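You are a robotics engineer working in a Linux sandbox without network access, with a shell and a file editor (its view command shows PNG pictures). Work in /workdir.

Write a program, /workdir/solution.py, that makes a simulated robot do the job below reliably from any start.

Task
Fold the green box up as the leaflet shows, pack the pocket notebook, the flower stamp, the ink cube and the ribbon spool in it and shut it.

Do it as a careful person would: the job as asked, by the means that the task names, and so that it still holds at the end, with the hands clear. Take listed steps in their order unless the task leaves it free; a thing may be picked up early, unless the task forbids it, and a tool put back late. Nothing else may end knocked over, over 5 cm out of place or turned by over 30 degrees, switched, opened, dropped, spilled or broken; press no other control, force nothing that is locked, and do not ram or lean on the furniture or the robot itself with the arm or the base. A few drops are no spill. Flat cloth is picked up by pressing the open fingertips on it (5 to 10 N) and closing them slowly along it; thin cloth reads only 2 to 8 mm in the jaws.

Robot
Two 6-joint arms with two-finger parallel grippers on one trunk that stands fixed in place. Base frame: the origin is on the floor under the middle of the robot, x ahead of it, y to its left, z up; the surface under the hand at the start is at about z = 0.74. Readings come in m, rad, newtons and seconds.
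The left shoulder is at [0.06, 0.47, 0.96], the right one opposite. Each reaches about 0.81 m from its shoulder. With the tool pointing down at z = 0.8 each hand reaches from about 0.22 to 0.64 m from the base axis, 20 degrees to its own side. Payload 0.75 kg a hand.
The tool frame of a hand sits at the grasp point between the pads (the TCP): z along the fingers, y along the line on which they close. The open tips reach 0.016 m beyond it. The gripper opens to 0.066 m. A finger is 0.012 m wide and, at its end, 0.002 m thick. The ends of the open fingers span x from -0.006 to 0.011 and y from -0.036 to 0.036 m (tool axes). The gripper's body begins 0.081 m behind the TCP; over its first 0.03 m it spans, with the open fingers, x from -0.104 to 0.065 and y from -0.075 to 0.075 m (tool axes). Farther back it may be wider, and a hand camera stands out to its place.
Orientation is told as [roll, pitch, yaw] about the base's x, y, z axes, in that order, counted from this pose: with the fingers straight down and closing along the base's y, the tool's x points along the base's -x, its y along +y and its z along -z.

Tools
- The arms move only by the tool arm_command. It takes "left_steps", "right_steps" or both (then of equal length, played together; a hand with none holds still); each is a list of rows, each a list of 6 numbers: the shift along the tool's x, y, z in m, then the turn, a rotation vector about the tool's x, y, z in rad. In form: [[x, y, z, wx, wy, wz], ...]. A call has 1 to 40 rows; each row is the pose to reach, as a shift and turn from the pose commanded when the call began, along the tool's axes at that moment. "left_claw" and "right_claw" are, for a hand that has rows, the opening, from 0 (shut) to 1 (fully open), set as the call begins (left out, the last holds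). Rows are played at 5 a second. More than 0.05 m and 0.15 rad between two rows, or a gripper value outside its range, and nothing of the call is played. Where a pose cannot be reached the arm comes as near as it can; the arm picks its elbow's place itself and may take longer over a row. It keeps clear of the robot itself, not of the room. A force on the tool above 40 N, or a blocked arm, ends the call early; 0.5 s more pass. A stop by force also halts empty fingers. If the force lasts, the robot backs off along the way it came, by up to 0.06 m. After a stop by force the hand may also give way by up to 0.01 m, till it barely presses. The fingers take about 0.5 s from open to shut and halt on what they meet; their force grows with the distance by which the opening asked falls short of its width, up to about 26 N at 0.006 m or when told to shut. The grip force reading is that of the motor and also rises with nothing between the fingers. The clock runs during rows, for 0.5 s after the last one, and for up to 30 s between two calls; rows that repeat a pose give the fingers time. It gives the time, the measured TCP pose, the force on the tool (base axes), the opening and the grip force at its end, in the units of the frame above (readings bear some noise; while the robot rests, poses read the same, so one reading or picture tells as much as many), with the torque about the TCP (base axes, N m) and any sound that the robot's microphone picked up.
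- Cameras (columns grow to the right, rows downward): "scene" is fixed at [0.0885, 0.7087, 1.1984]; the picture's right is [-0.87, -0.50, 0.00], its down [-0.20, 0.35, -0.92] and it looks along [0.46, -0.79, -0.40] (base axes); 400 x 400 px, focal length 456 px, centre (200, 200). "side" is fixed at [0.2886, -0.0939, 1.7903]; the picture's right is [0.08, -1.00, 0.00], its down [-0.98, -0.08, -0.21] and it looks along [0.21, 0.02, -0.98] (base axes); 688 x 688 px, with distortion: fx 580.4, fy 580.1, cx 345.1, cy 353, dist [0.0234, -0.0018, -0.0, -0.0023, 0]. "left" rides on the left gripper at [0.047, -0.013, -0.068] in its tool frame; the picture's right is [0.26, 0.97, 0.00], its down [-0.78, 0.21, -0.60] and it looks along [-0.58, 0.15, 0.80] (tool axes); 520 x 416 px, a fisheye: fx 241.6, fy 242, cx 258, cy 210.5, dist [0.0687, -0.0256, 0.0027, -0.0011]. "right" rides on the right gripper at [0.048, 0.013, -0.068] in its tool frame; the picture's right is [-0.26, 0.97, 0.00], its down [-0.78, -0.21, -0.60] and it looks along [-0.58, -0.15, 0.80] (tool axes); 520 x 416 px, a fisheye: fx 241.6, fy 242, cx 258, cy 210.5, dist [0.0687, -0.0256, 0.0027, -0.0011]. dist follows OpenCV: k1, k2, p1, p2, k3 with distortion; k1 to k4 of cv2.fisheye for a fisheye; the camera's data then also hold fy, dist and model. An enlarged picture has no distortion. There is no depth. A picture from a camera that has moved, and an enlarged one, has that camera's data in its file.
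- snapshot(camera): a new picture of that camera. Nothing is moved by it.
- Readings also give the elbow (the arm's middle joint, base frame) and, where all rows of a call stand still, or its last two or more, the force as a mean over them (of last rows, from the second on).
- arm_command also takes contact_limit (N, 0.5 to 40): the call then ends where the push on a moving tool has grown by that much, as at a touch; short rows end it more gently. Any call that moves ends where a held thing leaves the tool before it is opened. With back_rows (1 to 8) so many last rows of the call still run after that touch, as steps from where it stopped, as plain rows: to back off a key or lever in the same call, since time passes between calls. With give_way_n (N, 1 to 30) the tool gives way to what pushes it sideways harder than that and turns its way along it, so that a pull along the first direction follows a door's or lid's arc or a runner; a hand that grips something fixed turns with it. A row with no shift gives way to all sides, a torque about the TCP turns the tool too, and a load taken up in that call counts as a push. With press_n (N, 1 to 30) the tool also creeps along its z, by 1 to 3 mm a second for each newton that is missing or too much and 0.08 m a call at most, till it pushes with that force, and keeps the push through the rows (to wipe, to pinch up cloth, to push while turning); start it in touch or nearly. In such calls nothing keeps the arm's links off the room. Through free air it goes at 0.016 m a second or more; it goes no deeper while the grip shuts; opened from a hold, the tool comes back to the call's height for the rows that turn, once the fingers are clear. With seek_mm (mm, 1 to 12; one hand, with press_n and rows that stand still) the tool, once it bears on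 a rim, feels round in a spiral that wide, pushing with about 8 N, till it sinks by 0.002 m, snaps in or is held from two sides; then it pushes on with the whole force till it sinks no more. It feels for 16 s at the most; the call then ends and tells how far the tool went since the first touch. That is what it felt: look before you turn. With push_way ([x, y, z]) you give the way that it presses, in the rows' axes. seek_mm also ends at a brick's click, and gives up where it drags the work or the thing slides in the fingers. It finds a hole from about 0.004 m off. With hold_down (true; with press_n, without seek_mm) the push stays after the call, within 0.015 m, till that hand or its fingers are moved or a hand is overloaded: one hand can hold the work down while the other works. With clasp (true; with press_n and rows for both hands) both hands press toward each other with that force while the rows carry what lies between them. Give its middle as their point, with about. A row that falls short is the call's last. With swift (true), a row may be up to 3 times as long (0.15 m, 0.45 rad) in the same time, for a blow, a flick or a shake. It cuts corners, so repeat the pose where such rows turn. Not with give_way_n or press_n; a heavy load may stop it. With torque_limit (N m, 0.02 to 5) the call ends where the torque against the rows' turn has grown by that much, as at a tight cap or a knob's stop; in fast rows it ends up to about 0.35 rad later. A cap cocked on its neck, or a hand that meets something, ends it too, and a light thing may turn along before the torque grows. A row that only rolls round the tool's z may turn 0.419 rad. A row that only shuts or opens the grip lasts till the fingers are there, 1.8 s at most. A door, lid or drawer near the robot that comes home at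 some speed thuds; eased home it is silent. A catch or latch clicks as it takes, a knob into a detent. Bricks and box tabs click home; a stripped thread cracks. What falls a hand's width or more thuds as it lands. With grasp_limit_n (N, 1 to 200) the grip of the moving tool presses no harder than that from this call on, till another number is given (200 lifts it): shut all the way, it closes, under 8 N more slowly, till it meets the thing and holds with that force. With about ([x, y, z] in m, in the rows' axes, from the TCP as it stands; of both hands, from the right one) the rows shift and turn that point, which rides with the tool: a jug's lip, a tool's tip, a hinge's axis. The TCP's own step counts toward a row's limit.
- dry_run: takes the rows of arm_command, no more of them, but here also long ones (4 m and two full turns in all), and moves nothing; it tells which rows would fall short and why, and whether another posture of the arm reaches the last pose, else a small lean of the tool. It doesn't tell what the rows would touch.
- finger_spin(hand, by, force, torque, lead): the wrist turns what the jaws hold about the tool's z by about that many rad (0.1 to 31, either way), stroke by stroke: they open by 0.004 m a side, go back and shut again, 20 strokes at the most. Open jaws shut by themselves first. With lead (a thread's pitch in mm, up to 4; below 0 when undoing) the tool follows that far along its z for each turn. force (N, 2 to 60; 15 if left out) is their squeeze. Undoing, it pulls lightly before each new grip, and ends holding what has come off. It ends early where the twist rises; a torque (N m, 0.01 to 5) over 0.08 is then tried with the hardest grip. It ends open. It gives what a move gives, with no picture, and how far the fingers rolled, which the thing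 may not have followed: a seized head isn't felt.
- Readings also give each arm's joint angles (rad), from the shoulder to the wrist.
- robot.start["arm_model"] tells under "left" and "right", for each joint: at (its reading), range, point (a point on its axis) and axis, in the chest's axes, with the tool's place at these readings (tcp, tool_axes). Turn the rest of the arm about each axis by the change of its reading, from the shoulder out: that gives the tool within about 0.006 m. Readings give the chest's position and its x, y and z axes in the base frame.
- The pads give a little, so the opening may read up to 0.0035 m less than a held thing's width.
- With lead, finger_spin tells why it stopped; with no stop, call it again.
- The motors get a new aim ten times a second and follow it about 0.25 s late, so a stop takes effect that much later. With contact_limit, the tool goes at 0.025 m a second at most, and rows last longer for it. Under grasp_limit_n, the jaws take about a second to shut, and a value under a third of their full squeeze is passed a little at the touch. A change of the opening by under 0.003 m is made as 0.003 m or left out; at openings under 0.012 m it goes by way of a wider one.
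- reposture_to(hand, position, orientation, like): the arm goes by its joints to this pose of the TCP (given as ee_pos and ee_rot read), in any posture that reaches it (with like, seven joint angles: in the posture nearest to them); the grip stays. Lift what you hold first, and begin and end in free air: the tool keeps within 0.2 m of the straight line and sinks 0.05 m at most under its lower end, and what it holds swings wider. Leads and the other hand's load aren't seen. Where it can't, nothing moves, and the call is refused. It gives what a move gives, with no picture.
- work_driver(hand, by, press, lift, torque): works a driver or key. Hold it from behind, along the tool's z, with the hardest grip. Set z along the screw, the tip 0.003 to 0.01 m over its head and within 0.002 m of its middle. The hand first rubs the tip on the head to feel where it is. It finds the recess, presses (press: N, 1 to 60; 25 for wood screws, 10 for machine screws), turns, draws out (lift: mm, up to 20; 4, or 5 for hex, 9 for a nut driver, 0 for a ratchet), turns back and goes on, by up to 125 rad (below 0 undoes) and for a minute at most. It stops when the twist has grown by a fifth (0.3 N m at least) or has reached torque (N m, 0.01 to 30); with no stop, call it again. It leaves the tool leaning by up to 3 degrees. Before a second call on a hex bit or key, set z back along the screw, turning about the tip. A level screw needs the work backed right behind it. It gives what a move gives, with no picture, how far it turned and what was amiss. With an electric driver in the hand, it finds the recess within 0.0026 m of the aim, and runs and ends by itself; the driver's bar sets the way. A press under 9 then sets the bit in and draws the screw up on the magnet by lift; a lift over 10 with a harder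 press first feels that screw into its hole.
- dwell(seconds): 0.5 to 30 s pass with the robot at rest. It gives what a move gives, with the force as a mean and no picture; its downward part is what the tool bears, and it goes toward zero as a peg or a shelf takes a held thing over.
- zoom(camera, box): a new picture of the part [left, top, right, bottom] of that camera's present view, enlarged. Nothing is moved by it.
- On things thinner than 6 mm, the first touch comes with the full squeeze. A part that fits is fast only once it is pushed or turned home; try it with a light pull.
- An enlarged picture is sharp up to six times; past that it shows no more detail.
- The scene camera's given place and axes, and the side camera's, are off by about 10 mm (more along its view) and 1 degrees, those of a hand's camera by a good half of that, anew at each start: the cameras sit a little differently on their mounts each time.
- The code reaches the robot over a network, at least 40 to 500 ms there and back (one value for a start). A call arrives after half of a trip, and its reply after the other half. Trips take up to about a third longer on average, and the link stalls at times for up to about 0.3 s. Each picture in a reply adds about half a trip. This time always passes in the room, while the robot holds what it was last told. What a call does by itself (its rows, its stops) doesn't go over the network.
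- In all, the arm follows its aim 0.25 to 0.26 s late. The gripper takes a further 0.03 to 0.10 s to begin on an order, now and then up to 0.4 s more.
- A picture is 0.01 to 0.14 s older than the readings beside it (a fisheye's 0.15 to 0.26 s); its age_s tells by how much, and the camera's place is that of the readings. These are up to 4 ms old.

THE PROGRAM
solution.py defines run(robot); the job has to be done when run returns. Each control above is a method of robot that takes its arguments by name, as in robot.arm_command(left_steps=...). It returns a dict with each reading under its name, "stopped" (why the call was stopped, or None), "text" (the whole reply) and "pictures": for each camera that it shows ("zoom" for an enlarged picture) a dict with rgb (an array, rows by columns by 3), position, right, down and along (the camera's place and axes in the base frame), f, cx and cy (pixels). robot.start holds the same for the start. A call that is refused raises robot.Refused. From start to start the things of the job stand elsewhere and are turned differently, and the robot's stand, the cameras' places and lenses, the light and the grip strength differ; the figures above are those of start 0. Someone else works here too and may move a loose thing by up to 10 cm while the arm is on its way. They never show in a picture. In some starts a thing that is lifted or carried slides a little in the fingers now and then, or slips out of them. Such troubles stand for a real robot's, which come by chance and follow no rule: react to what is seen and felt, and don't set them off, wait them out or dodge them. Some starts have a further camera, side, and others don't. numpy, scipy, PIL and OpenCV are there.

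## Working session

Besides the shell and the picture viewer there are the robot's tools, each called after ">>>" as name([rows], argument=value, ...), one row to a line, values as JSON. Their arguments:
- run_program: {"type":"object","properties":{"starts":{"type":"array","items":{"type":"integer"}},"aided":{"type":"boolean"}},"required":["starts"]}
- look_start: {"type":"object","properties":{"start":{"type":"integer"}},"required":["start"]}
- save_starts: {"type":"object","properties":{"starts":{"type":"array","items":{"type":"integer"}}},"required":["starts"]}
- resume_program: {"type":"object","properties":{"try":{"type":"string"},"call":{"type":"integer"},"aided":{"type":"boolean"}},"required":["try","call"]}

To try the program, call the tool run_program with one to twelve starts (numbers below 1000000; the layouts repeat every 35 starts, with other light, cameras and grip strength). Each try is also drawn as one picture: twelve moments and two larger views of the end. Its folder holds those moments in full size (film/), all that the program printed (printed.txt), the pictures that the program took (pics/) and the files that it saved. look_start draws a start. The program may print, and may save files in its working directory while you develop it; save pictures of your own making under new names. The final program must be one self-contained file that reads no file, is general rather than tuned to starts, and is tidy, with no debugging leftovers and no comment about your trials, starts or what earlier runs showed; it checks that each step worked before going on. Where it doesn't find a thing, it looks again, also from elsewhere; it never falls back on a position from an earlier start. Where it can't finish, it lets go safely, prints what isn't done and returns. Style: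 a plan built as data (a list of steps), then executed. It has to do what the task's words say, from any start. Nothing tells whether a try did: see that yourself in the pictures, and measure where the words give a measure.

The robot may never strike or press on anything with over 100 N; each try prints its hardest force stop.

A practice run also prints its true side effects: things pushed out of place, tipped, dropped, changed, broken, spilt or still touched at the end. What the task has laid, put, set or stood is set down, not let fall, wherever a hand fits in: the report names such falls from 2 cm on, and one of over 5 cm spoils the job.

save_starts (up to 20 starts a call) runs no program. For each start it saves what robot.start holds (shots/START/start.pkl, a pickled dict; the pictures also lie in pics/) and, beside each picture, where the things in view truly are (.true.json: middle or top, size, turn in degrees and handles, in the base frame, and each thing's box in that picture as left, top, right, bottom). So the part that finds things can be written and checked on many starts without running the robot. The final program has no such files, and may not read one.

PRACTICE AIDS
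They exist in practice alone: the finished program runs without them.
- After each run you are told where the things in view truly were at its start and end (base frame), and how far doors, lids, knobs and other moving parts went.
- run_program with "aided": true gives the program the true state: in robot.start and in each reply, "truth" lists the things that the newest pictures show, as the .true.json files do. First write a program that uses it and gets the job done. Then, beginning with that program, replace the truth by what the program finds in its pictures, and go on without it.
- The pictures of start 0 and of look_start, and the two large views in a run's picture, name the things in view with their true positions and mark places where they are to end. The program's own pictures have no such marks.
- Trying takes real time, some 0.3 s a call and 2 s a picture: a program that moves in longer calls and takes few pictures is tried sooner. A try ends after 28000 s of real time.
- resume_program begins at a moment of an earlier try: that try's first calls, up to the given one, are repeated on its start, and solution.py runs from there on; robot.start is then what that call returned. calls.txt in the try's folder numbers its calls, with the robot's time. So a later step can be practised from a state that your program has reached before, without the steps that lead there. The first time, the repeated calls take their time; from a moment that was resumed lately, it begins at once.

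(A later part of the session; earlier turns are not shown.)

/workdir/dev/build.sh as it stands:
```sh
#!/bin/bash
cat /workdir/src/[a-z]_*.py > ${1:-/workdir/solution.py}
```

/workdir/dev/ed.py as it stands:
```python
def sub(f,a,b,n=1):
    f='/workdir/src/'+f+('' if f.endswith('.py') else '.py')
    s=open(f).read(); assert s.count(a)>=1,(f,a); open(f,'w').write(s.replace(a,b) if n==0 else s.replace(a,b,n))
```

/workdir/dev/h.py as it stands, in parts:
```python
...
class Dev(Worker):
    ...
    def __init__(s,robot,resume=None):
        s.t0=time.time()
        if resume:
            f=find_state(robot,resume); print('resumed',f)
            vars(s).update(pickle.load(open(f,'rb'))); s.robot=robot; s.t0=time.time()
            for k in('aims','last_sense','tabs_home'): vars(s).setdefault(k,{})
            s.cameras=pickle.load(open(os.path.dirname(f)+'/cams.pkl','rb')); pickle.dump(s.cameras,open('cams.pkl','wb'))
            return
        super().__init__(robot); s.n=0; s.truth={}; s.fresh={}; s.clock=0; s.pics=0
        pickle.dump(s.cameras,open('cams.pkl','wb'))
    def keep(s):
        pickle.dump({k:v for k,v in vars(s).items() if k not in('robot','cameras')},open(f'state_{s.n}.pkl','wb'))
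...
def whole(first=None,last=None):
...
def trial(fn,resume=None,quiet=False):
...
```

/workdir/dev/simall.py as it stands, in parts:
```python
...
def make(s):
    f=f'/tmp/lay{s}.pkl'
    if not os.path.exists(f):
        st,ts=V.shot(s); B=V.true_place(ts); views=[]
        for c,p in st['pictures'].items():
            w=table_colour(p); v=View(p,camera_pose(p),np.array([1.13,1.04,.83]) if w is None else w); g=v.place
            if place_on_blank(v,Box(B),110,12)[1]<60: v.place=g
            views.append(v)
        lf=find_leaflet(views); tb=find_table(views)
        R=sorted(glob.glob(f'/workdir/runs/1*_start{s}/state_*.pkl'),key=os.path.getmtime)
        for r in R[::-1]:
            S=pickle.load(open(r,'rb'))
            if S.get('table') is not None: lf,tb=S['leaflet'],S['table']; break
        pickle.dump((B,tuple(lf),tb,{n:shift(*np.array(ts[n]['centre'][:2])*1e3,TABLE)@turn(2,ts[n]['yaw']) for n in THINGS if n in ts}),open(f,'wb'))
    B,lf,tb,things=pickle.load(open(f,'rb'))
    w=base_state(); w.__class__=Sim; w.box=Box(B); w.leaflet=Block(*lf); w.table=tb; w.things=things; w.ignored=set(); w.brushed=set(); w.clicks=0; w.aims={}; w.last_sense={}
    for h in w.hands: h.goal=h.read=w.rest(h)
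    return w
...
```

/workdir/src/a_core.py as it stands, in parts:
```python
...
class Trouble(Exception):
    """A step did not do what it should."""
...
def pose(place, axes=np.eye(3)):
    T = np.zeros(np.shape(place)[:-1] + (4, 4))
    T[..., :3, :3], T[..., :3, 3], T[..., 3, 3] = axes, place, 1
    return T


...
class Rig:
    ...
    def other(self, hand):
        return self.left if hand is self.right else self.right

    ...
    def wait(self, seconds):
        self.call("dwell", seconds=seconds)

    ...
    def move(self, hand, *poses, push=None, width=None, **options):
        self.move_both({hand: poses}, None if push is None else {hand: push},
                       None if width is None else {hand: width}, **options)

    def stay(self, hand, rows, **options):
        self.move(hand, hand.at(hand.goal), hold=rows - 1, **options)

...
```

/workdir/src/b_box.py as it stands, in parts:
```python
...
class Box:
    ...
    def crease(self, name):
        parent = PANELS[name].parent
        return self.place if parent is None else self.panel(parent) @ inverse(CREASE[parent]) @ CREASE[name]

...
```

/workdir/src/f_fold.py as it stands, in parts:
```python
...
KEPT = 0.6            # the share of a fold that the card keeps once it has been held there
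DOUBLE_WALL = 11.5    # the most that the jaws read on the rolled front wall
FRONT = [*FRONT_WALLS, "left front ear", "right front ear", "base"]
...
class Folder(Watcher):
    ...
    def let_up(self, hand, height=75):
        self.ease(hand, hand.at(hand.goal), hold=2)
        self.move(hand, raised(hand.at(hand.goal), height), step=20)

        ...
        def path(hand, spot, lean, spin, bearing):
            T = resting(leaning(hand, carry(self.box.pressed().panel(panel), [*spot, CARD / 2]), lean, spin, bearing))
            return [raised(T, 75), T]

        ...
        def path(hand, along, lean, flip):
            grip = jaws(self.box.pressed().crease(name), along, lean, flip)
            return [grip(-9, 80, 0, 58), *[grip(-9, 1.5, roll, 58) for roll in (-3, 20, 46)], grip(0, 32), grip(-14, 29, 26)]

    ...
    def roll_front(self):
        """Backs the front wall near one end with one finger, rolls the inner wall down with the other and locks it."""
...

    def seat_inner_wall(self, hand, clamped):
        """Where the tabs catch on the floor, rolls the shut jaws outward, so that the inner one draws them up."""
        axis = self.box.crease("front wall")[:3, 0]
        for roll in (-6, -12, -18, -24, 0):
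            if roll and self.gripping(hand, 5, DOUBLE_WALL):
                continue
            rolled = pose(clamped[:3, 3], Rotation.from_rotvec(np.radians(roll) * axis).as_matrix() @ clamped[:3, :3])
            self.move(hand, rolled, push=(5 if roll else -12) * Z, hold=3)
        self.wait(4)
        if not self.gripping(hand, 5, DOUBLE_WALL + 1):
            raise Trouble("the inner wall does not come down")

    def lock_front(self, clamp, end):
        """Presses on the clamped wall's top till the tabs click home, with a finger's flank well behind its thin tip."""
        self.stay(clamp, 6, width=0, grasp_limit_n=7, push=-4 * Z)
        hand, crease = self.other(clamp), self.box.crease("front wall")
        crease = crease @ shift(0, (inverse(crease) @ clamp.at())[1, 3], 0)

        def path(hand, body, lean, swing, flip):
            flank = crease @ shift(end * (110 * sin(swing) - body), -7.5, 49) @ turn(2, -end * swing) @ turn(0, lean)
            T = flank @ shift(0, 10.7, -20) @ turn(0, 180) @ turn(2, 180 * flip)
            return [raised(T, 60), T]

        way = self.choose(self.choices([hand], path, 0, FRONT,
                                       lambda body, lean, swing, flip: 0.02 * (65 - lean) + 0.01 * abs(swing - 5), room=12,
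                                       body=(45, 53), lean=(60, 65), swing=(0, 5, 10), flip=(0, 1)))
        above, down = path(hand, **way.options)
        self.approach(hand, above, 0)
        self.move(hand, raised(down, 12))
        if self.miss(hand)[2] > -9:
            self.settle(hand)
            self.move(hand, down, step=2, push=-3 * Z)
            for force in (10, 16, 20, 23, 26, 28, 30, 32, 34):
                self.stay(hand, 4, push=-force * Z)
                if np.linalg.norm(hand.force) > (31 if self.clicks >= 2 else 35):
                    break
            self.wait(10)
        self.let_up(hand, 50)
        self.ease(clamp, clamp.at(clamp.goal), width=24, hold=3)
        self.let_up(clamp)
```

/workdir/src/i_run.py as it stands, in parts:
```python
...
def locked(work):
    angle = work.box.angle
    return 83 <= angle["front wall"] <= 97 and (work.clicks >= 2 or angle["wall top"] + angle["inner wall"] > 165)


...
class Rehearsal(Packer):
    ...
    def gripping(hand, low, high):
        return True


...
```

```bash
cd /workdir && cat > solution.py <<'E'
import sys; sys.path.insert(0,'/workdir/dev')
from h import *
def seat(self, hand, clamped):
    self.keep(); print('SEAT',self.n)
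    axis = self.box.crease("front wall")[:3, 0]
    for roll in (-10, -12, -14, -16, -18, -18):
        if self.gripping(hand, 5, 10): break
        rolled = pose(clamped[:3, 3], Rotation.from_rotvec(np.radians(roll) * axis).as_matrix() @ clamped[:3, :3])
        self.move(hand, rolled, push=5 * Z, hold=8)
        self.move(hand, rolled, width=hand.width+5, hold=2)
        self.move(hand, clamped, push=2 * Z, hold=1)
        self.stay(hand, 6, width=0)
    self.move(hand, clamped, push=-12 * Z, hold=3)
    self.wait(4)
    if not self.gripping(hand, 5, 11):
        raise Trouble("the inner wall does not come down")
Dev.seat_inner_wall=seat
def go(b):
    b.probe=FRONT_WALLS
    b.roll_front()
run=trial(go,(122,684),True)
E
```

```text
(no output)
```

>>> resume_program(try="122_start85", call=684, aided=true)

```text
start 85: the program ran to its end; ended at 1406 s after 111 calls; force stops 0; side effects: none; picture: runs/123_start85/film.png
truly, at the start (base frame, m): green box middle [0.481, 0.023, 0.741], turned -15.0 degrees; pocket notebook middle [0.452, 0.424, 0.748], turned -33.0 degrees; green box inside top [0.482, 0.025, 0.743], turned -15.0 degrees; flower stamp middle [0.37, 0.271, 0.75], turned 34.0 degrees; ink cube middle [0.451, -0.376, 0.75], turned 180.0 degrees; ribbon spool middle [0.606, -0.302, 0.749], turned 69.0 degrees; green box left back ear middle [0.401, 0.152, 0.741], turned to 0.0 degrees (shut 90.0, open 0.0); green box left lid wing middle [0.437, 0.25, 0.741], turned to 0.0 degrees (shut 90.0, open 0.0); green box left side middle [0.375, 0.051, 0.741], turned to 0.0 degrees (shut 90.0, open 0.0); green box back wall middle [0.508, 0.125, 0.741], turned to -0.0 degrees (shut 90.0, open 0.0); green box lid middle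 [0.533, 0.222, 0.741], turned to 0.0 degrees (shut 90.0, open 0.0); green box left front ear middle [0.348, -0.053, 0.741], turned to -0.0 degrees (shut 90.0, open 0.0); green box lid flap middle [0.557, 0.314, 0.741], turned to 0.0 degrees (shut 90.0, open 0.0); green box right back ear middle [0.614, 0.097, 0.741], turned to 0.0 degrees (shut 90.0, open 0.0); green box right lid wing middle [0.631, 0.2, 0.741], turned to 0.0 degrees (shut 90.0, open 0.0); green box inner wall middle [0.441, -0.13, 0.741], turned to 0.0 degrees (shut 90.0, open 0.0)
truly, at the end (base frame, m): green box middle [0.409, -0.073, 0.742], turned 1.0 degrees; pocket notebook middle [0.452, 0.424, 0.748], turned -33.0 degrees; green box inside top [0.409, -0.072, 0.743], turned 1.0 degrees; flower stamp middle [0.377, 0.503, 0.75], turned 90.0 degrees; ink cube middle [0.451, -0.376, 0.75], turned 180.0 degrees; ribbon spool middle [0.606, -0.302, 0.749], turned 69.0 degrees; green box wall top middle [0.41, -0.152, 0.789], turned to 90.1 degrees (shut 90.0, open 0.0); green box right front ear middle [0.467, -0.151, 0.765], turned to 89.6 degrees (shut 90.0, open 0.0); green box left front ear middle [0.353, -0.153, 0.765], turned to 89.6 degrees (shut 90.0, open 0.0); green box inner wall middle [0.41, -0.148, 0.765], turned to 89.1 degrees (shut 90.0, open 0.0); green box front wall middle [0.41, -0.155, 0.765], turned to 89.4 degrees (shut 90.0, open 0.0); green box left side middle [0.322, -0.075, 0.765], turned to 90.0 degrees (shut 90.0, open 0.0); green box right side middle [0.495, -0.072, 0.765], turned to 90.0 degrees (shut 90.0, open 0.0); green box left back ear middle [0.347, 0.003, 0.765], turned to 91.4 degrees (shut 90.0, open 0.0); green box right back ear middle [0.467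, 0.006, 0.765], turned to 90.3 degrees (shut 90.0, open 0.0); green box back wall middle [0.407, 0.032, 0.742], turned to -0.1 degrees (shut 90.0, open 0.0)
truly, parts that move: green box left back ear turns from 90 (shut) to 0 (open) degrees: 0 at the start, -58.4 to 153.3 on the way, 91.4 at the end; green box left lid wing turns from 90 (shut) to 0 (open) degrees: 0 at the start, 0 to 0.7 on the way, 0.5 at the end; green box left side turns from 90 (shut) to 0 (open) degrees: 0 at the start, -0.5 to 154.6 on the way, 90 at the end; green box back wall turns from 90 (shut) to 0 (open) degrees: -0 at the start, -2.2 to 1.5 on the way, -0.1 at the end; green box lid turns from 90 (shut) to 0 (open) degrees: 0 at the start, -0.3 to 0.1 on the way, -0.1 at the end; green box left front ear turns from 90 (shut) to 0 (open) degrees: -0 at the start, -58.4 to 144.6 on the way, 89.6 at the end; green box lid flap turns from 90 (shut) to 0 (open) degrees: 0 at the start, -0.1 to 0 on the way, -0 at the end; green box right back ear turns from 90 (shut) to 0 (open) degrees: 0 at the start, -75.8 to 156.1 on the way, 90.3 at the end
```

```bash
cd /workdir; d=$(ls -d runs/123*); echo $d; awk '/iw=[3-9][0-9] |iw=1[0-9][0-9]|SEAT|TEXT|Trou/' $d/log.txt | cut -c1-120 | head -70
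```

```text
runs/123_start85
  724 (411,-76,0.2) fw=90 wt=96 iw=33 r [-39 -16 28] miss[ 1 -5 0] F[-1 2 7] w32 g2
  TEXT 725 stopped in row 2 (right hand): the held thing left the tool
  727 (411,-76,0.4) fw=90 wt=98 iw=46 r [-40 -13 25] miss[ 0 -5 1] F[8 5 8] w25 g2
  729 (412,-76,0.3) fw=90 wt=97 iw=59 r [-40 -11 23] miss[ 0 -4 2] F[ 9 6 12] w20 g7
  731 (412,-76,0.3) fw=90 wt=98 iw=59 r [-40 -11 23] miss[ 0 -8 2] F[ 8 5 10] w19 g19
  733 (412,-76,0.3) fw=90 wt=98 iw=60 r [-40 -10 23] miss[ 0 -7 2] F[ 0 -1 14] w19 g28
SEAT 733
  735 (411,-76,0.4) fw=89 wt=95 iw=64 r [-40 -9 24] miss[ 0 -6 4] F[-12 -8 -8] w17 g24
  737 (412,-76,0.3) fw=88 wt=94 iw=57 r [-40 -10 26] miss[ 0 -7 6] F[-12 -9 -6] w21 g4
  739 (412,-76,0.3) fw=89 wt=97 iw=59 r [-40 -9 23] miss[ 0 -6 3] F[9 5 4] w24 g1
  741 (411,-76,0.4) fw=89 wt=93 iw=68 r [-40 -9 24] miss[ 1 -6 3] F[8 5 6] w17 g28
  743 (412,-76,0.3) fw=90 wt=70 iw=107 r [-40 -6 25] miss[ 0 -3 5] F[-10 -7 -5] w11 g28
  745 (412,-76,0.5) fw=88 wt=72 iw=92 r [-40 -7 26] miss[-0 -4 6] F[-1 -1 -5] w16 g3
  747 (412,-77,0.5) fw=89 wt=78 iw=90 r [-41 -7 22] miss[-1 -4 2] F[10 6 3] w15 g2
  749 (412,-77,0.5) fw=90 wt=70 iw=103 r [-41 -6 23] miss[-1 -3 2] F[10 7 4] w11 g21
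  751 (412,-77,0.3) fw=90 wt=64 iw=111 r [-41 -6 23] miss[-1 -3 3] F[-11 -7 -10] w12 g28
  753 (412,-77,0.3) fw=88 wt=69 iw=94 r [-41 -7 25] miss[-0 -4 5] F[-5 -5 -6] w17 g2
  755 (412,-77,0.3) fw=89 wt=77 iw=91 r [-40 -7 21] miss[-0 -4 1] F[10 6 2] w16 g1
  757 (412,-77,0.3) fw=90 wt=70 iw=110 r [-41 -5 21] miss[-0 -2 1] F[9 7 4] w8 g28
  759 (412,-77,0.3) fw=90 wt=71 iw=110 r [-41 -5 21] miss[-0 -2 1] F[ 9 5 15] w8 g28
  762 (412,-77,0.3) fw=90 wt=71 iw=109 l [ -38 -143  2] miss[-2 0 -1] F[ 2 -5 3] w0 g22
  764 (412,-77,0.3) fw=90 wt=71 iw=109 l [ -35 -146  74] miss[ 1 -2 -5] F[-3 2 -5] w0 g22
  TEXT 765 heard: click, click
  766 (412,-77,0.3) fw=90 wt=80 iw=100 r [-41 -4 20] miss[-0 -1 0] F[10 7 8] w9 g8
  769 (412,-77,0.7) fw=90 wt=80 iw=100 l [ 42 10 107] miss[ 1 -1 -3] F[ 4 -7 4] w0 g22
  772 (412,-77,0.7) fw=90 wt=80 iw=100 l [42 10 62] miss[ 0 -1 -0] F[ 5 -7 4] w0 g22
  774 (412,-77,0.7) fw=90 wt=80 iw=100 l [41 9 50] miss[-0 -1 -0] F[ 5 -9 9] w0 g22
  776 (412,-77,0.7) fw=90 wt=80 iw=100 l [41 9 50] miss[-0 -1 -0] F[ 4 -7 12] w0 g22
  778 (412,-77,0.7) fw=90 wt=83 iw=98 l [41 9 50] miss[ 0 -1 -1] F[ 2 -5 18] w0 g22
  780 (412,-77,0.7) fw=90 wt=86 iw=94 l [41 9 49] miss[-0 -1 -1] F[ 2 -5 24] w0 g22
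  782 (412,-77,0.7) fw=90 wt=89 iw=91 l [41 9 49] miss[ 0 -1 -1] F[-0 -2 26] w0 g22
  784 (412,-77,0.7) fw=90 wt=90 iw=90 l [42 9 49] miss[ 0 -1 -1] F[ 1 -2 31] w0 g22
  787 (412,-77,0.7) fw=90 wt=91 iw=89 l [40 10 49] miss[-1 -1 -1] F[ 1 -2 2] w0 g22
  789 (412,-77,0.7) fw=90 wt=91 iw=89 l [42 9 99] miss[ 1 -2 -1] F[-6 11 -7] w0 g22
  791 (412,-77,0.7) fw=89 wt=90 iw=89 r [-40 -3 16] miss[ 0 -0 -5] F[1 0 1] w24 g0
  793 (412,-77,0.7) fw=89 wt=90 iw=89 r [-40 -3 16] miss[ 0 -0 -5] F[0 1 2] w24 g0
  795 (412,-77,0.7) fw=89 wt=90 iw=89 r [-39 -3 91] miss[ 2 0 -4] F[-1 -2 -5] w24 g0
```

```bash
cd /workdir && python - <<'E'
import sys; sys.path.insert(0,'dev')
from ed import sub
s=open('src/f_fold.py').read()
a=s.index('    def seat_inner_wall'); b=s.index('    def lock_front')
s=s[:a]+'''    def seat_inner_wall(self, hand, clamped):
        """Where the tabs catch on the floor, draws them up by rolling the shut jaws outward and grips afresh."""
        axis = self.box.crease("front wall")[:3, 0]
        for roll in (-10, -12, -14, -16, -16, -16):
            if self.gripping(hand, 5, DOUBLE_WALL):
                break
            rolled = pose(clamped[:3, 3], Rotation.from_rotvec(np.radians(roll) * axis).as_matrix() @ clamped[:3, :3])
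            self.move(hand, rolled, push=5 * Z, hold=8)
            self.move(hand, rolled, width=hand.width + 5, hold=2)
            self.move(hand, clamped, push=2 * Z, hold=1)
            self.stay(hand, 6, width=0)
        self.move(hand, clamped, push=-12 * Z, hold=3)
        self.wait(4)
        if not self.gripping(hand, 5, DOUBLE_WALL + 2):
            raise Trouble("the inner wall does not come down")

    def press_tabs(self, hand, down):
        """Bears on the top of the front wall ever harder; a little less so once the tabs have clicked."""
        self.move(hand, down, step=2, push=-3 * Z)
        for force in (10, 16, 20, 23, 26, 28, 30, 32, 34):
            self.stay(hand, 4, push=-force * Z)
            if np.linalg.norm(hand.force) > (31 if self.clicks >= 2 else 35):
                break
        self.wait(10)

'''+s[b:]
s=s.replace('''            self.move(hand, down, step=2, push=-3 * Z)
            for force in (10, 16, 20, 23, 26, 28, 30, 32, 34):
                self.stay(hand, 4, push=-force * Z)
                if np.linalg.norm(hand.force) > (31 if self.clicks >= 2 else 35):
                    break
            self.wait(10)
        self.let_up(hand, 50)''','''            self.press_tabs(hand, down)
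        self.let_up(hand, 50)''')
s=s.replace("DOUBLE_WALL = 11.5    #","DOUBLE_WALL = 10.0    #")
open('src/f_fold.py','w').write(s)
E
cat > solution.py <<'E'
import sys; sys.path.insert(0,'/workdir/dev')
from h import *
def go(b):
    press=Dev.press
    def p(self,hand,T,force):
        if force==10:
            self.probe=FRONT_WALLS
            self.press_tabs(hand,T); self.stay(hand,4,push=-force*Z); self.probe=None
        else: press(self,hand,T,force)
    Dev.press=p
    whole(26)(b)
run=trial(go,(120,1018),True)
E
```

```text
(no output)
```

>>> resume_program(try="120_start75", call=1018, aided=true)

```text
start 75: the program ran to its end; ended at 2163 s after 113 calls; force stops 0; side effects: none; picture: runs/124_start75/film.png
truly, at the start (base frame, m): green box middle [0.38, -0.008, 0.741], turned 0.0 degrees; pocket notebook middle [0.552, 0.345, 0.748], turned 19.0 degrees; green box inside top [0.38, -0.006, 0.743], turned 0.0 degrees; flower stamp middle [0.398, 0.36, 0.75], turned -117.0 degrees; ink cube middle [0.56, -0.299, 0.75], turned -78.0 degrees; ribbon spool middle [0.672, -0.304, 0.749], turned 83.0 degrees; green box lid middle [0.378, 0.197, 0.741], turned to 0.0 degrees (shut 90.0, open 0.0); green box left lid wing middle [0.278, 0.2, 0.741], turned to 0.0 degrees (shut 90.0, open 0.0); green box lid flap middle [0.378, 0.293, 0.741], turned to 0.0 degrees (shut 90.0, open 0.0); green box back wall middle [0.379, 0.097, 0.741], turned to -0.0 degrees (shut 90.0, open 0.0); green box right lid wing middle [0.478, 0.201, 0.741], turned to 0.0 degrees (shut 90.0, open 0.0); green box front wall middle [0.38, -0.113, 0.741], turned to -0.0 degrees (shut 90.0, open 0.0); green box wall top middle [0.38, -0.14,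 0.741], turned to -0.0 degrees (shut 90.0, open 0.0); green box left front ear middle [0.27, -0.116, 0.741], turned to -0.0 degrees (shut 90.0, open 0.0); green box inner wall middle [0.381, -0.167, 0.741], turned to 0.0 degrees (shut 90.0, open 0.0); green box left back ear middle [0.269, 0.096, 0.741], turned to 0.0 degrees (shut 90.0, open 0.0)
truly, at the end (base frame, m): green box middle [0.403, -0.014, 0.741], turned -1.0 degrees; pocket notebook middle [0.406, 0.024, 0.751], turned 90.0 degrees; green box inside top [0.403, -0.012, 0.743], turned -1.0 degrees; flower stamp middle [0.349, -0.037, 0.753], turned 178.0 degrees; ribbon spool middle [0.403, -0.042, 0.752], turned 128.0 degrees
truly, parts that move: green box lid turns from 90 (shut) to 0 (open) degrees: 0 at the start, -0.4 to 95 on the way, 94.7 at the end; green box left lid wing turns from 90 (shut) to 0 (open) degrees: 0 at the start, 0 to 158.6 on the way, 94.1 at the end; green box lid flap turns from 90 (shut) to 0 (open) degrees: 0 at the start, -0.1 to 141.2 on the way, 84.9 at the end; green box back wall turns from 90 (shut) to 0 (open) degrees: -0 at the start, -1.3 to 90.5 on the way, 87.5 at the end; green box right lid wing turns from 90 (shut) to 0 (open) degrees: 0 at the start, 0 to 156.8 on the way, 93.1 at the end; green box front wall turns from 90 (shut) to 0 (open) degrees: -0 at the start, -0.2 to 90.6 on the way, 89.4 at the end; green box wall top turns from 90 (shut) to 0 (open) degrees: -0 at the start, -0.2 to 94.5 on the way, 92.9 at the end; green box left front ear turns from 90 (shut) to 0 (open) degrees: -0 at the start, -73.8 to 143.3 on the way, 89.6 at the end
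```

```bash
cd /workdir; d=$(ls -d runs/124*); echo $d; cat $d/log.txt | cut -c1-140 | head -70
```

```text
runs/124_start75
resumed /workdir/runs/120_start75/state_1018.pkl
#26 shut the lid [1018 p243 1920s real 0 cpu 1]
  look 1026 (409,-20,-0.7) err(5.7,-0.1,0.2) wt=81/78 iw=98/101 bw=31 lid=8/5
While trying to shut the lid: the box does not look as it should.
  look 1042 (409,-20,-0.7) err(5.9,-0.7,0.0) wt=81/78 bw=30/32 lid=8/5
  look 1052 (409,-21,-0.7) err(5.8,-1.0,0.0) wt=81/78 bw=30/32 lid=8/5
  way 1052 l 1.00 al=0,le=40,sw=0,sp=0
  way 1052 r 1.00 le=55,sw=0,sp=0
  1062 (404,-19,-0.6) fw=90 wt=78 iw=101 r [ 1 -24 47] miss[ 1 -0 1] F[7 5 9] w0 g24
  1064 (404,-19,-0.6) fw=90 wt=78 iw=101 r [ 1 -24 47] miss[ 1 -0 0] F[ 6 3 13] w0 g24
  1066 (404,-19,-0.6) fw=91 wt=79 iw=101 r [ 1 -24 47] miss[ 1 -0 0] F[ 1 4 19] w0 g24
  1068 (404,-19,-0.6) fw=90 wt=83 iw=98 r [ 1 -24 47] miss[ 1 -0 -0] F[-2 0 22] w0 g24
  1070 (404,-19,-0.6) fw=90 wt=89 iw=91 r [ 1 -24 46] miss[ 1 -0 -1] F[ 3 1 27] w0 g24
  1072 (404,-19,-0.6) fw=90 wt=91 iw=90 r [ 1 -24 46] miss[ 1 -0 -1] F[ 1 -1 29] w0 g23
  1074 (404,-19,-0.6) fw=90 wt=93 iw=88 r [ 1 -24 45] miss[ 1 -0 -1] F[ 0 -0 31] w0 g23
  1076 (404,-19,-0.6) fw=90 wt=94 iw=86 r [ 1 -24 45] miss[ 1 -0 -1] F[ 1 -1 36] w0 g24
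  1079 (404,-19,-0.6) fw=90 wt=94 iw=86 r [ 1 -25 45] miss[ 1 -1 -1] F[ 4 2 12] w0 g23
  look 1096 (410,-20,-1.1) err(7.2,0.2,-0.4) wt=81/93 iw=98/86
  way 1096 r 1.00 le=50,sw=0,sp=0
  look 1125 (408,-14,-0.9) err(5.0,-0.4,-0.1) wt=81/93 iw=98/86 bw=89/88 lid=99/95 lf=90/85
ALL DONE
end [1131 p267 2163s real 259 cpu 99]
```

```bash
cd /workdir && for d in runs/120_start* runs/117_start*; do awk '/^#14/,/^#15/' $d/log.txt | grep "way.* le=[45]5,sw" | awk '{print "lay",$3,$5}'; awk '/^#26/,0' $d/log.txt | grep "way.* le=[45]5,sw" | awk '{print "shut",$3,$5}'; done | sort | uniq -c
python - <<'E'
import sys; sys.path.insert(0,'dev')
from ed import sub
sub('f_fold','''    def press_tabs(self, hand, down):
        """Bears on the top of the front wall ever harder; a little less so once the tabs have clicked."""
        self.move(hand, down, step=2, push=-3 * Z)
        for force in (10, 16, 20, 23, 26, 28, 30, 32, 34):
''','''    def press_tabs(self, hand, down, most):
        """Bears on the top of the front wall ever harder, up to a force; a little less once the tabs have clicked."""
        self.move(hand, down, step=2, push=-3 * Z)
        for force in (10, 16, 20, 23, *range(most, 24, -2)[::-1]):
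''')
sub('f_fold','self.press_tabs(hand, down)','self.press_tabs(hand, down, 34)')
sub('g_lid','''"""Holds the box down with a finger's flank on the top of its front wall; harder where the wings may rub."""''',
'''"""Holds the box down with a finger's flank on the top of its front wall; harder where the wings may rub.

        First presses the tabs fully home again, since lifting the box by that wall eases them out.
        """''')
sub('g_lid','''        self.press(hand, down, 10 if self.box.angle["lid"] < 35 else 20)
''','''        self.press_tabs(hand, down, 25)
        self.stay(hand, 4, push=-(10 if self.box.angle["lid"] < 35 else 20) * Z)
''')
print([(10, 16, 20, 23, *range(most, 24, -2)[::-1]) for most in (25,34)])
E
```

```text
      4 lay l le=55,sw=0,sp=0
     19 lay r le=55,sw=0,sp=0
      3 shut l le=55,sw=0,sp=0
     19 shut r le=55,sw=0,sp=0
[(10, 16, 20, 23, 25), (10, 16, 20, 23, 26, 28, 30, 32, 34)]
```

```bash
cd /workdir && python - <<'E'
import sys; sys.path.insert(0,'dev')
from ed import sub
sub('f_fold','(10, 16, 20, 23, *range(most, 24, -2)[::-1])','np.unique(np.minimum((10, 16, 20, 23, 26, 28, 30, 32, 34), most))')
E
for d in runs/120_start* runs/117_start* runs/122_start*; do echo -n "$d: "; awk '/^#12/,0' $d/log.txt | grep -o "^#1[23]\|heard: [a-z, ]*\|While trying to lock.*" | tr '\n' '|'; echo; done; cat src/e_watch.py
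```

```text
runs/120_start105: #12|heard: click, click|#13|
runs/120_start133: #12|heard: click, click|#13|
runs/120_start71: #12|heard: click, click|#13|
runs/120_start72: #12|heard: click, click|#13|
runs/120_start73: #12|heard: click, click|#13|
runs/120_start74: #12|heard: click, click|#13|
runs/120_start75: #12|heard: click, click|#13|
runs/120_start76: #12|heard: click, click|#13|
runs/120_start77: #12|heard: click, click|#13|
runs/120_start78: #12|heard: click, click|#13|
runs/120_start79: #12|heard: click, click|#13|
runs/120_start81: #12|heard: click, click|#13|
runs/117_start45: #12|heard: click, click|#13|
runs/117_start49: 
runs/117_start52: #12|While trying to lock the inner wall: the inner wall does not come down.|While trying to lock the inner wall: the inner wall does not come down.|heard: click, click|#13|
runs/117_start55: #12|heard: click, click|#13|
runs/117_start56: #12|heard: click, click|#13|
runs/117_start58: #12|heard: click, click|#13|
runs/117_start60: #12|heard: click, click|#13|
runs/117_start61: #12|heard: click, click|#13|
runs/117_start62: #12|While trying to lock the inner wall: the inner wall does not come down.|heard: click, click|#13|
runs/117_start63: #12|heard: click, click|#13|
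runs/117_start64: #12|heard: click, click|#13|
runs/117_start65: #12|heard: click, click|#13|
runs/122_start85: #12|heard: click, click|
runs/122_start86: #12|heard: click, click|
runs/122_start87: #12|heard: click, click|
runs/122_start96: #12|heard: click, click|


# ---------------------------------------------------------------- looking

CHAINS = ({"back wall": range(0, 91, 15), "lid": (0, 15, 35, 55, 72, 90)},
          {"front wall": (0, 25, 50, 70, 90), "wall top": (0, 40, 77), "inner wall": (0, 30, 60, 80, 103)})


def gaze(hand, target, distance, lean, bearing=0, spin=0):
    """The pose from which the hand's camera has the target in the part of its picture that the fingers leave free."""
    sight = hand.mount[:3, 3] - TIP + distance * np.array([-sin(10), 0, cos(10)])
    return leaning(hand, target, lean, spin, bearing) @ pose(-sight)


def spread_out(choices, start, count):
    """So many postures that differ as much as they can, in a short round from start."""
    postures = np.array([choice.postures[0] for choice in choices])
    chosen = [postures[0]]
    while len(chosen) < min(count, len(postures)):
        gaps = np.linalg.norm((postures[:, None] - chosen) * [3, 3, 2, 1, 1.5, 0.5], axis=-1)
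        chosen.append(postures[gaps.min(1).argmax()])
    while chosen:
        start = chosen.pop(int(np.abs(np.array(chosen) - start).max(1).argmin()))
        yield start


class Watcher(Planner):
    """Finds out with the cameras where everything is."""

    def __init__(self, robot):
        super().__init__(robot)
        self.cameras = robot.start["pictures"]
        self.white, self.corrections, self.calibrated, self.tabs_home = {}, {}, False, False

    def correction(self, camera):
        """What leads from a camera's given pose to its true one."""
        if camera in self.corrections:
            return self.corrections[camera]
        hand = getattr(self, camera)
        return hand.camera(hand.read) @ inverse(hand.reading @ hand.given_mount)

    def picture(self, camera, points=None):
        """A new picture, enlarged on the points if there are any."""
        if points is None:
            return self.call("snapshot", camera=camera)["pictures"][camera]
        whole = self.cameras[camera]
        if camera in self.corrections:
            place = self.corrections[camera] @ camera_pose(whole)
        else:
            place = getattr(self, camera).camera(getattr(self, camera).read)
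        size = np.array(whole["rgb"].shape[1::-1])
        spots = np.clip(View(whole, place, np.ones(3)).project(points), 0, size)
        half = size / 2 * np.clip((np.ptp(spots, axis=0) / size).max() + 0.06, 0.25, 1)
        middle = np.clip((spots.min(0) + spots.max(0)) / 2, half, size - half)
        box = np.r_[middle - half, middle + half].round().astype(int).tolist()
        return self.call("zoom", camera=camera, box=box)["pictures"]["zoom"]

    def view(self, camera, points=None, picture=None):
        picture = picture or self.picture(camera, points)
        if self.white.get(camera) is None:
            self.white[camera] = table_colour(picture)
        white = np.array([1.13, 1.04, 0.83]) if self.white[camera] is None else self.white[camera]
        return View(picture, self.correction(camera) @ camera_pose(picture), white)

    def hand_view(self, hand):
        """A view from a hand, with the posture that its picture tells."""
        picture = self.picture(hand.name)
        return hand, hand.solve_as_read(camera_pose(picture) @ inverse(hand.given_mount)), self.view(hand.name, None, picture)

    def visit(self, hand, q):
        self.travel(hand, q, OPEN)
        self.wait(0.5)

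    def lookout(self, hand, target, lean=25, distance=280):
        """Takes a hand to where its camera has a good view of the target."""
        def path(hand, far, slant, bearing):
            return [gaze(hand, target, far, slant, bearing)]

        boxes = [self.box, self.box.folded({"back wall": 85, "lid": 5})][:1 + (self.box.angle["back wall"] > 20)]
        way = self.choices([hand], path, OPEN, None,
                           lambda far, slant, bearing: (far - distance) / 300 + abs(slant - lean) / 80 + abs(bearing) / 150,
                           boxes, room=45, far=distance + np.array([0, 50, 110]), slant=(0, 12, 25, 38, 50),
                           bearing=(-50, -25, 0, 25, 50))[0]
        self.visit(hand, way.postures[0])

    def find_blank(self, views):
        """Takes that guess at the blank's place whose edges the views bear out best."""
        guesses = [search([view], *blank_pattern(), shift(400, 0, TABLE + CARD / 2), (220, 380), 180, 10.0, 6.0)[0]
                   for view in views]
        counts = [sum(place_on_blank(copy.copy(view), Box(guess), 110, 12)[1] for view in views) for guess in guesses]
        if max(counts) < 220:
            raise Trouble("the flat box is not in view")
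        self.box = Box(guesses[np.argmax(counts)])

    def calibrate(self, shots):
        """Fits the arms to pictures of the flat blank; returns those that agree."""
        fingers = [see_fingers(hand, [view for owner, _, view in shots if owner is hand]) for hand in self.hands]
        for reach, swing in ((110, 12), (20, 0)):
            sightings, used = [], []
            for hand, q, view in shots:
                view.place = hand.camera(q)
                information, count = place_on_blank(view, self.box, reach, swing)
                if count > 60:
                    sightings.append((hand, q, inverse(self.box.place) @ view.place, whitening(information, (0.3, 0.001))))
                    used.append((hand, q, view))
            off = fit_arms(self.hands, self.box, sightings, fingers)
        for hand, q, view in shots:
            view.place = hand.camera(q)
        return [shot for shot, miss in zip(used, off) if miss < 2.5]

    def place_fixed_cameras(self):
        """Corrects the fixed cameras by the flat blank; those that show too little of it are left out."""
        corners, views = carry(self.box.place, blank_pattern(40)[0]), []
        for camera in list(self.corrections):
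            view = self.view(camera, corners)
            given = view.place
            _, count = place_on_blank(view, self.box, 110, 12)
            if count > 110:
                self.corrections[camera] = view.place @ inverse(given) @ self.corrections[camera]
                views.append(self.view(camera))
            else:
                del self.corrections[camera]
        return views

    def survey(self):
        """Finds the blank, the leaflet and the table, and learns how the arms and cameras truly lie."""
        self.calibrated, self.box = False, None
        self.corrections = {name: np.eye(4) for name in self.cameras if name not in ("left", "right")}
        for hand in self.hands:
            self.anchor(hand)
        for hand in self.hands:
            hand.offsets, hand.base, hand.mount = np.zeros(6), np.eye(4), hand.given_mount
            self.park(hand)
        fixed = [self.view(camera) for camera in self.corrections]
        for hand in self.hands:
            self.visit(hand, hand.solve(gaze(hand, np.array([390, -60 * hand.sign, TABLE]), 440, 10)))
        shots = [self.hand_view(hand) for hand in self.hands]
        self.find_blank(fixed + [view for *_, view in shots])
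        self.calibrate(shots)
        for view in fixed:
            place_on_blank(view, self.box, 110, 12)
        self.leaflet = find_leaflet(fixed + [view for *_, view in shots])
        if self.leaflet is None:
            raise Trouble("the leaflet is not in view")

        def path(hand, along, far, lean, bearing, spin):
            target = carry(self.box.place, [0, along, 0])
            return [gaze(hand, np.maximum(target, [300, -1e3, 0]), far, lean, bearing, spin)]

        for hand in self.hands:
            self.park(self.other(hand))
            ways = self.choices([hand], path, OPEN, None, room=70, along=(0, 130), far=(250, 330), lean=(0, 20, 40),
                                bearing=(-75, 0, 75), spin=range(0, 360, 45))
            for q in spread_out([way for way in ways if way.score > 0.8] or ways[:20], hand.goal, 9):
                self.visit(hand, q)
                shots.append(self.hand_view(hand))
        self.park()
        shots = self.calibrate(shots)
        if min(sum(owner is hand for owner, _, _ in shots) for hand in self.hands) < 7:
            raise Trouble("the pictures of the flat box do not agree")
        views = self.place_fixed_cameras() + [view for *_, view in shots]
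        self.leaflet, self.table = find_leaflet(views) or self.leaflet, find_table(views)
        self.note_things(views, THINGS)
        self.calibrated = True

    def note_things(self, views, names, area=AREA, gap=2.5, slack=0):
        """Takes each thing's place from its best view, if it has moved by more than slack; returns those not seen."""
        missing = []
        for name in names:
            doubt, place = min((find_thing(view, name, self.table, area, gap) for view in views),
                               key=lambda found: found[0], default=(np.inf, None))
            if doubt > 4.5:
                missing.append(name)
            elif name not in self.things or np.linalg.norm((place - self.things[name])[:2, 3]) > slack:
                self.things[name] = place if THINGS[name].corners <= 4 else pose(place[:3, 3], self.box.place[:3, :3])
        return missing

    def seek(self, names):
        """Looks for things from one place after another till all are seen."""
        names = self.note_things([self.view(camera) for camera in self.corrections], names)
        spots = [self.things[name][:3, 3] for name in names if name in self.things] + [self.box.place[:3, 3]]
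        for spot in spots + [np.array([x, y, TABLE]) for y in (330, -330, 0) for x in (360, 560)]:
            if not names:
                return
            hand = self.left if spot[1] > 0 else self.right
            self.park(self.other(hand))
            self.lookout(hand, spot, 5, 320)
            names = self.note_things([self.view(hand.name)], names)
        if names:
            raise Trouble(f"the {names[0]} is nowhere to be seen")

    def box_views(self, hands):
        corners = np.concatenate([carry(self.box.panel(name), OUTLINE[name]) for name in PANELS])
        return [self.view(hand.name) for hand in hands] + [self.view(camera, corners) for camera in self.corrections]

    def look(self, names=(), hands=None):
        """Sees where the box is and how the named creases stand; the hands first go where they see them well."""
        hands = self.hands if hands is None else hands
        names = list(names)
        target = np.mean([carry(self.box.crease(name), [0, 0, 0]) for name in names or ["base"]], 0)
        for hand in sorted(hands, key=lambda hand: hand.at(hand.goal)[2, 3]):
            self.lookout(hand, 0.6 * target + 0.4 * carry(self.box.place, [0, 205 * any("lid" in n for n in names), 20]))
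        views = self.box_views(hands)
        self.read_box(views, names)
        self.note_things(views, list(self.things), slack=9)

    def read_box(self, views, names, reach=130):
        """Fits the box to the views; where it fits badly, also with the front and the lid in any other state.

        The locked inner wall shows only as green on green, so it counts as upright while the front wall stands.
        """
        box = self.box.folded({})
        fitting, expected, unexplained = explain(views, box, names, reach)
        if unexplained or fitting < 0.55 * expected:
            other = self.box.folded({})
            fit = explain(views, other, [name for name in CREASED if name in names + FRONT_WALLS + LID], 130, CHAINS)
            if fit[0] - 0.3 * fit[1] > 1.1 * (fitting - 0.3 * expected) + 20:
                box, (fitting, expected, _) = other, fit
        if fitting < 0.35 * expected + 20:
            raise Trouble("the box does not look as it should")
        if self.tabs_home and box.angle["front wall"] >= 80:
            box.angle.update(DOUBLED)
        self.assume(box.place)
        self.box = box

    def check_box(self, hand):
        """Makes sure, from where the hand is, that the box has not been moved."""
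        views, box = self.box_views([hand]), self.box.folded({})
        fitting, expected = sum(fit_box(views, box, {}, (2, 1.2, 0.7)).values())
        if fitting < 0.4 * expected - 10 or not box.near(self.box.place, 5, 0.04):
            box = self.box.folded({})
            explain(views, box, [], 130)
        if not box.near(self.box.place, 5, 0.04):
            raise Trouble("the box has been moved")
```

```bash
cd /workdir && python - <<'E'
import sys; sys.path.insert(0,'dev')
from ed import sub
sub('i_run','''def locked(work):
    angle = work.box.angle
    return 83 <= angle["front wall"] <= 97 and (work.clicks >= 2 or angle["wall top"] + angle["inner wall"] > 165)
''','''def locked(work):
    """Both tabs have clicked; if they stay silent however often the wall is rolled, its look decides."""
    angle = work.box.angle
    doubled = work.rolls >= 3 and angle["wall top"] + angle["inner wall"] > 165
    return 83 <= angle["front wall"] <= 97 and (work.clicks >= 2 or doubled)
''')
sub('f_fold','self.aims, self.last_sense = {}, {}','self.aims, self.last_sense, self.rolls = {}, {}, 0')
sub('f_fold','''        self.let_up(self.other(hand))
        self.lock_front(hand, end)
''','''        self.let_up(self.other(hand))
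        self.lock_front(hand, end)
        self.rolls += 1
''')
sub('b_box','{"wall top": 81, "inner wall": 98}','{"wall top": 85, "inner wall": 94}')
E
sed -i "s/for k in('aims','last_sense','tabs_home'): vars(s).setdefault(k,{})/for k in('aims','last_sense','tabs_home'): vars(s).setdefault(k,{})\n            vars(s).setdefault('rolls',0)/" dev/h.py
sed -i 's/w.aims={}; w.last_sense={}/w.aims={}; w.last_sense={}; w.rolls=0/' dev/simall.py
diff -r old/src11 src; grep -n "While\|things" runs/122_start87/log.txt | head; timeout 300 python dev/simall.py 25
```

```text
diff -r old/src11/b_box.py src/b_box.py
47c47
< DOUBLED = {"wall top": 81, "inner wall": 98}
---
> DOUBLED = {"wall top": 85, "inner wall": 94}
diff -r old/src11/f_fold.py src/f_fold.py
7c7
< DOUBLE_WALL = 11.5    # the most that the jaws read on the rolled front wall
---
> DOUBLE_WALL = 10.0    # the most that the jaws read on the rolled front wall
25c25
<         self.aims, self.last_sense = {}, {}
---
>         self.aims, self.last_sense, self.rolls = {}, {}, 0
334a335
>         self.rolls += 1
337c338
<         """Where the tabs catch on the floor, rolls the shut jaws outward, so that the inner one draws them up."""
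---
>         """Where the tabs catch on the floor, draws them up by rolling the shut jaws outward and grips afresh."""
339,341c340,342
<         for roll in (-6, -12, -18, -24, 0):
<             if roll and self.gripping(hand, 5, DOUBLE_WALL):
<                 continue
---
>         for roll in (-10, -12, -14, -16, -16, -16):
>             if self.gripping(hand, 5, DOUBLE_WALL):
>                 break
343c344,348
<             self.move(hand, rolled, push=(5 if roll else -12) * Z, hold=3)
---
>             self.move(hand, rolled, push=5 * Z, hold=8)
>             self.move(hand, rolled, width=hand.width + 5, hold=2)
>             self.move(hand, clamped, push=2 * Z, hold=1)
>             self.stay(hand, 6, width=0)
>         self.move(hand, clamped, push=-12 * Z, hold=3)
345c350
<         if not self.gripping(hand, 5, DOUBLE_WALL + 1):
---
>         if not self.gripping(hand, 5, DOUBLE_WALL + 2):
347a353,361
>     def press_tabs(self, hand, down, most):
>         """Bears on the top of the front wall ever harder, up to a force; a little less once the tabs have clicked."""
>         self.move(hand, down, step=2, push=-3 * Z)
>         for force in np.unique(np.minimum((10, 16, 20, 23, 26, 28, 30, 32, 34), most)):
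>             self.stay(hand, 4, push=-force * Z)
>             if np.linalg.norm(hand.force) > (31 if self.clicks >= 2 else 35):
>                 break
>         self.wait(10)
> 
367,372c381
<             self.move(hand, down, step=2, push=-3 * Z)
<             for force in (10, 16, 20, 23, 26, 28, 30, 32, 34):
<                 self.stay(hand, 4, push=-force * Z)
<                 if np.linalg.norm(hand.force) > (31 if self.clicks >= 2 else 35):
<                     break
<             self.wait(10)
---
>             self.press_tabs(hand, down, 34)
diff -r old/src11/g_lid.py src/g_lid.py
51c51,54
<         """Holds the box down with a finger's flank on the top of its front wall; harder where the wings may rub."""
---
>         """Holds the box down with a finger's flank on the top of its front wall; harder where the wings may rub.
> 
>         First presses the tabs fully home again, since lifting the box by that wall eases them out.
>         """
66c69,70
<         self.press(hand, down, 10 if self.box.angle["lid"] < 35 else 20)
---
>         self.press_tabs(hand, down, 25)
>         self.stay(hand, 4, push=-(10 if self.box.angle["lid"] < 35 else 20) * Z)
diff -r old/src11/i_run.py src/i_run.py
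13a14
>     """Both tabs have clicked; if they stay silent however often the wall is rolled, its look decides."""
15c16,17
<     return 83 <= angle["front wall"] <= 97 and (work.clicks >= 2 or angle["wall top"] + angle["inner wall"] > 165)
---
>     doubled = work.rolls >= 3 and angle["wall top"] + angle["inner wall"] > 165
>     return 83 <= angle["front wall"] <= 97 and (work.clicks >= 2 or doubled)
1:#0 find the box and the things [0 p0 0s real 0 cpu 1]
7:  things 86 pn(381,294,-63.0) err(0.2,0.1,-0)
8:  things 103 pn(384,502,-0.0) err(-0.2,0.9,-0)
25 46s L(728,126,-9.0) 4 #1 >(410,-80,0.0) | #22 >(410,-50,0.0) | #24 >(410,-20,0.0)
```

```bash
cd /workdir && cp -r src old/src12 && dev/build.sh && python -c "import solution; print('ok')" && cp solution.py old/built12.py
```

```text
ok
```

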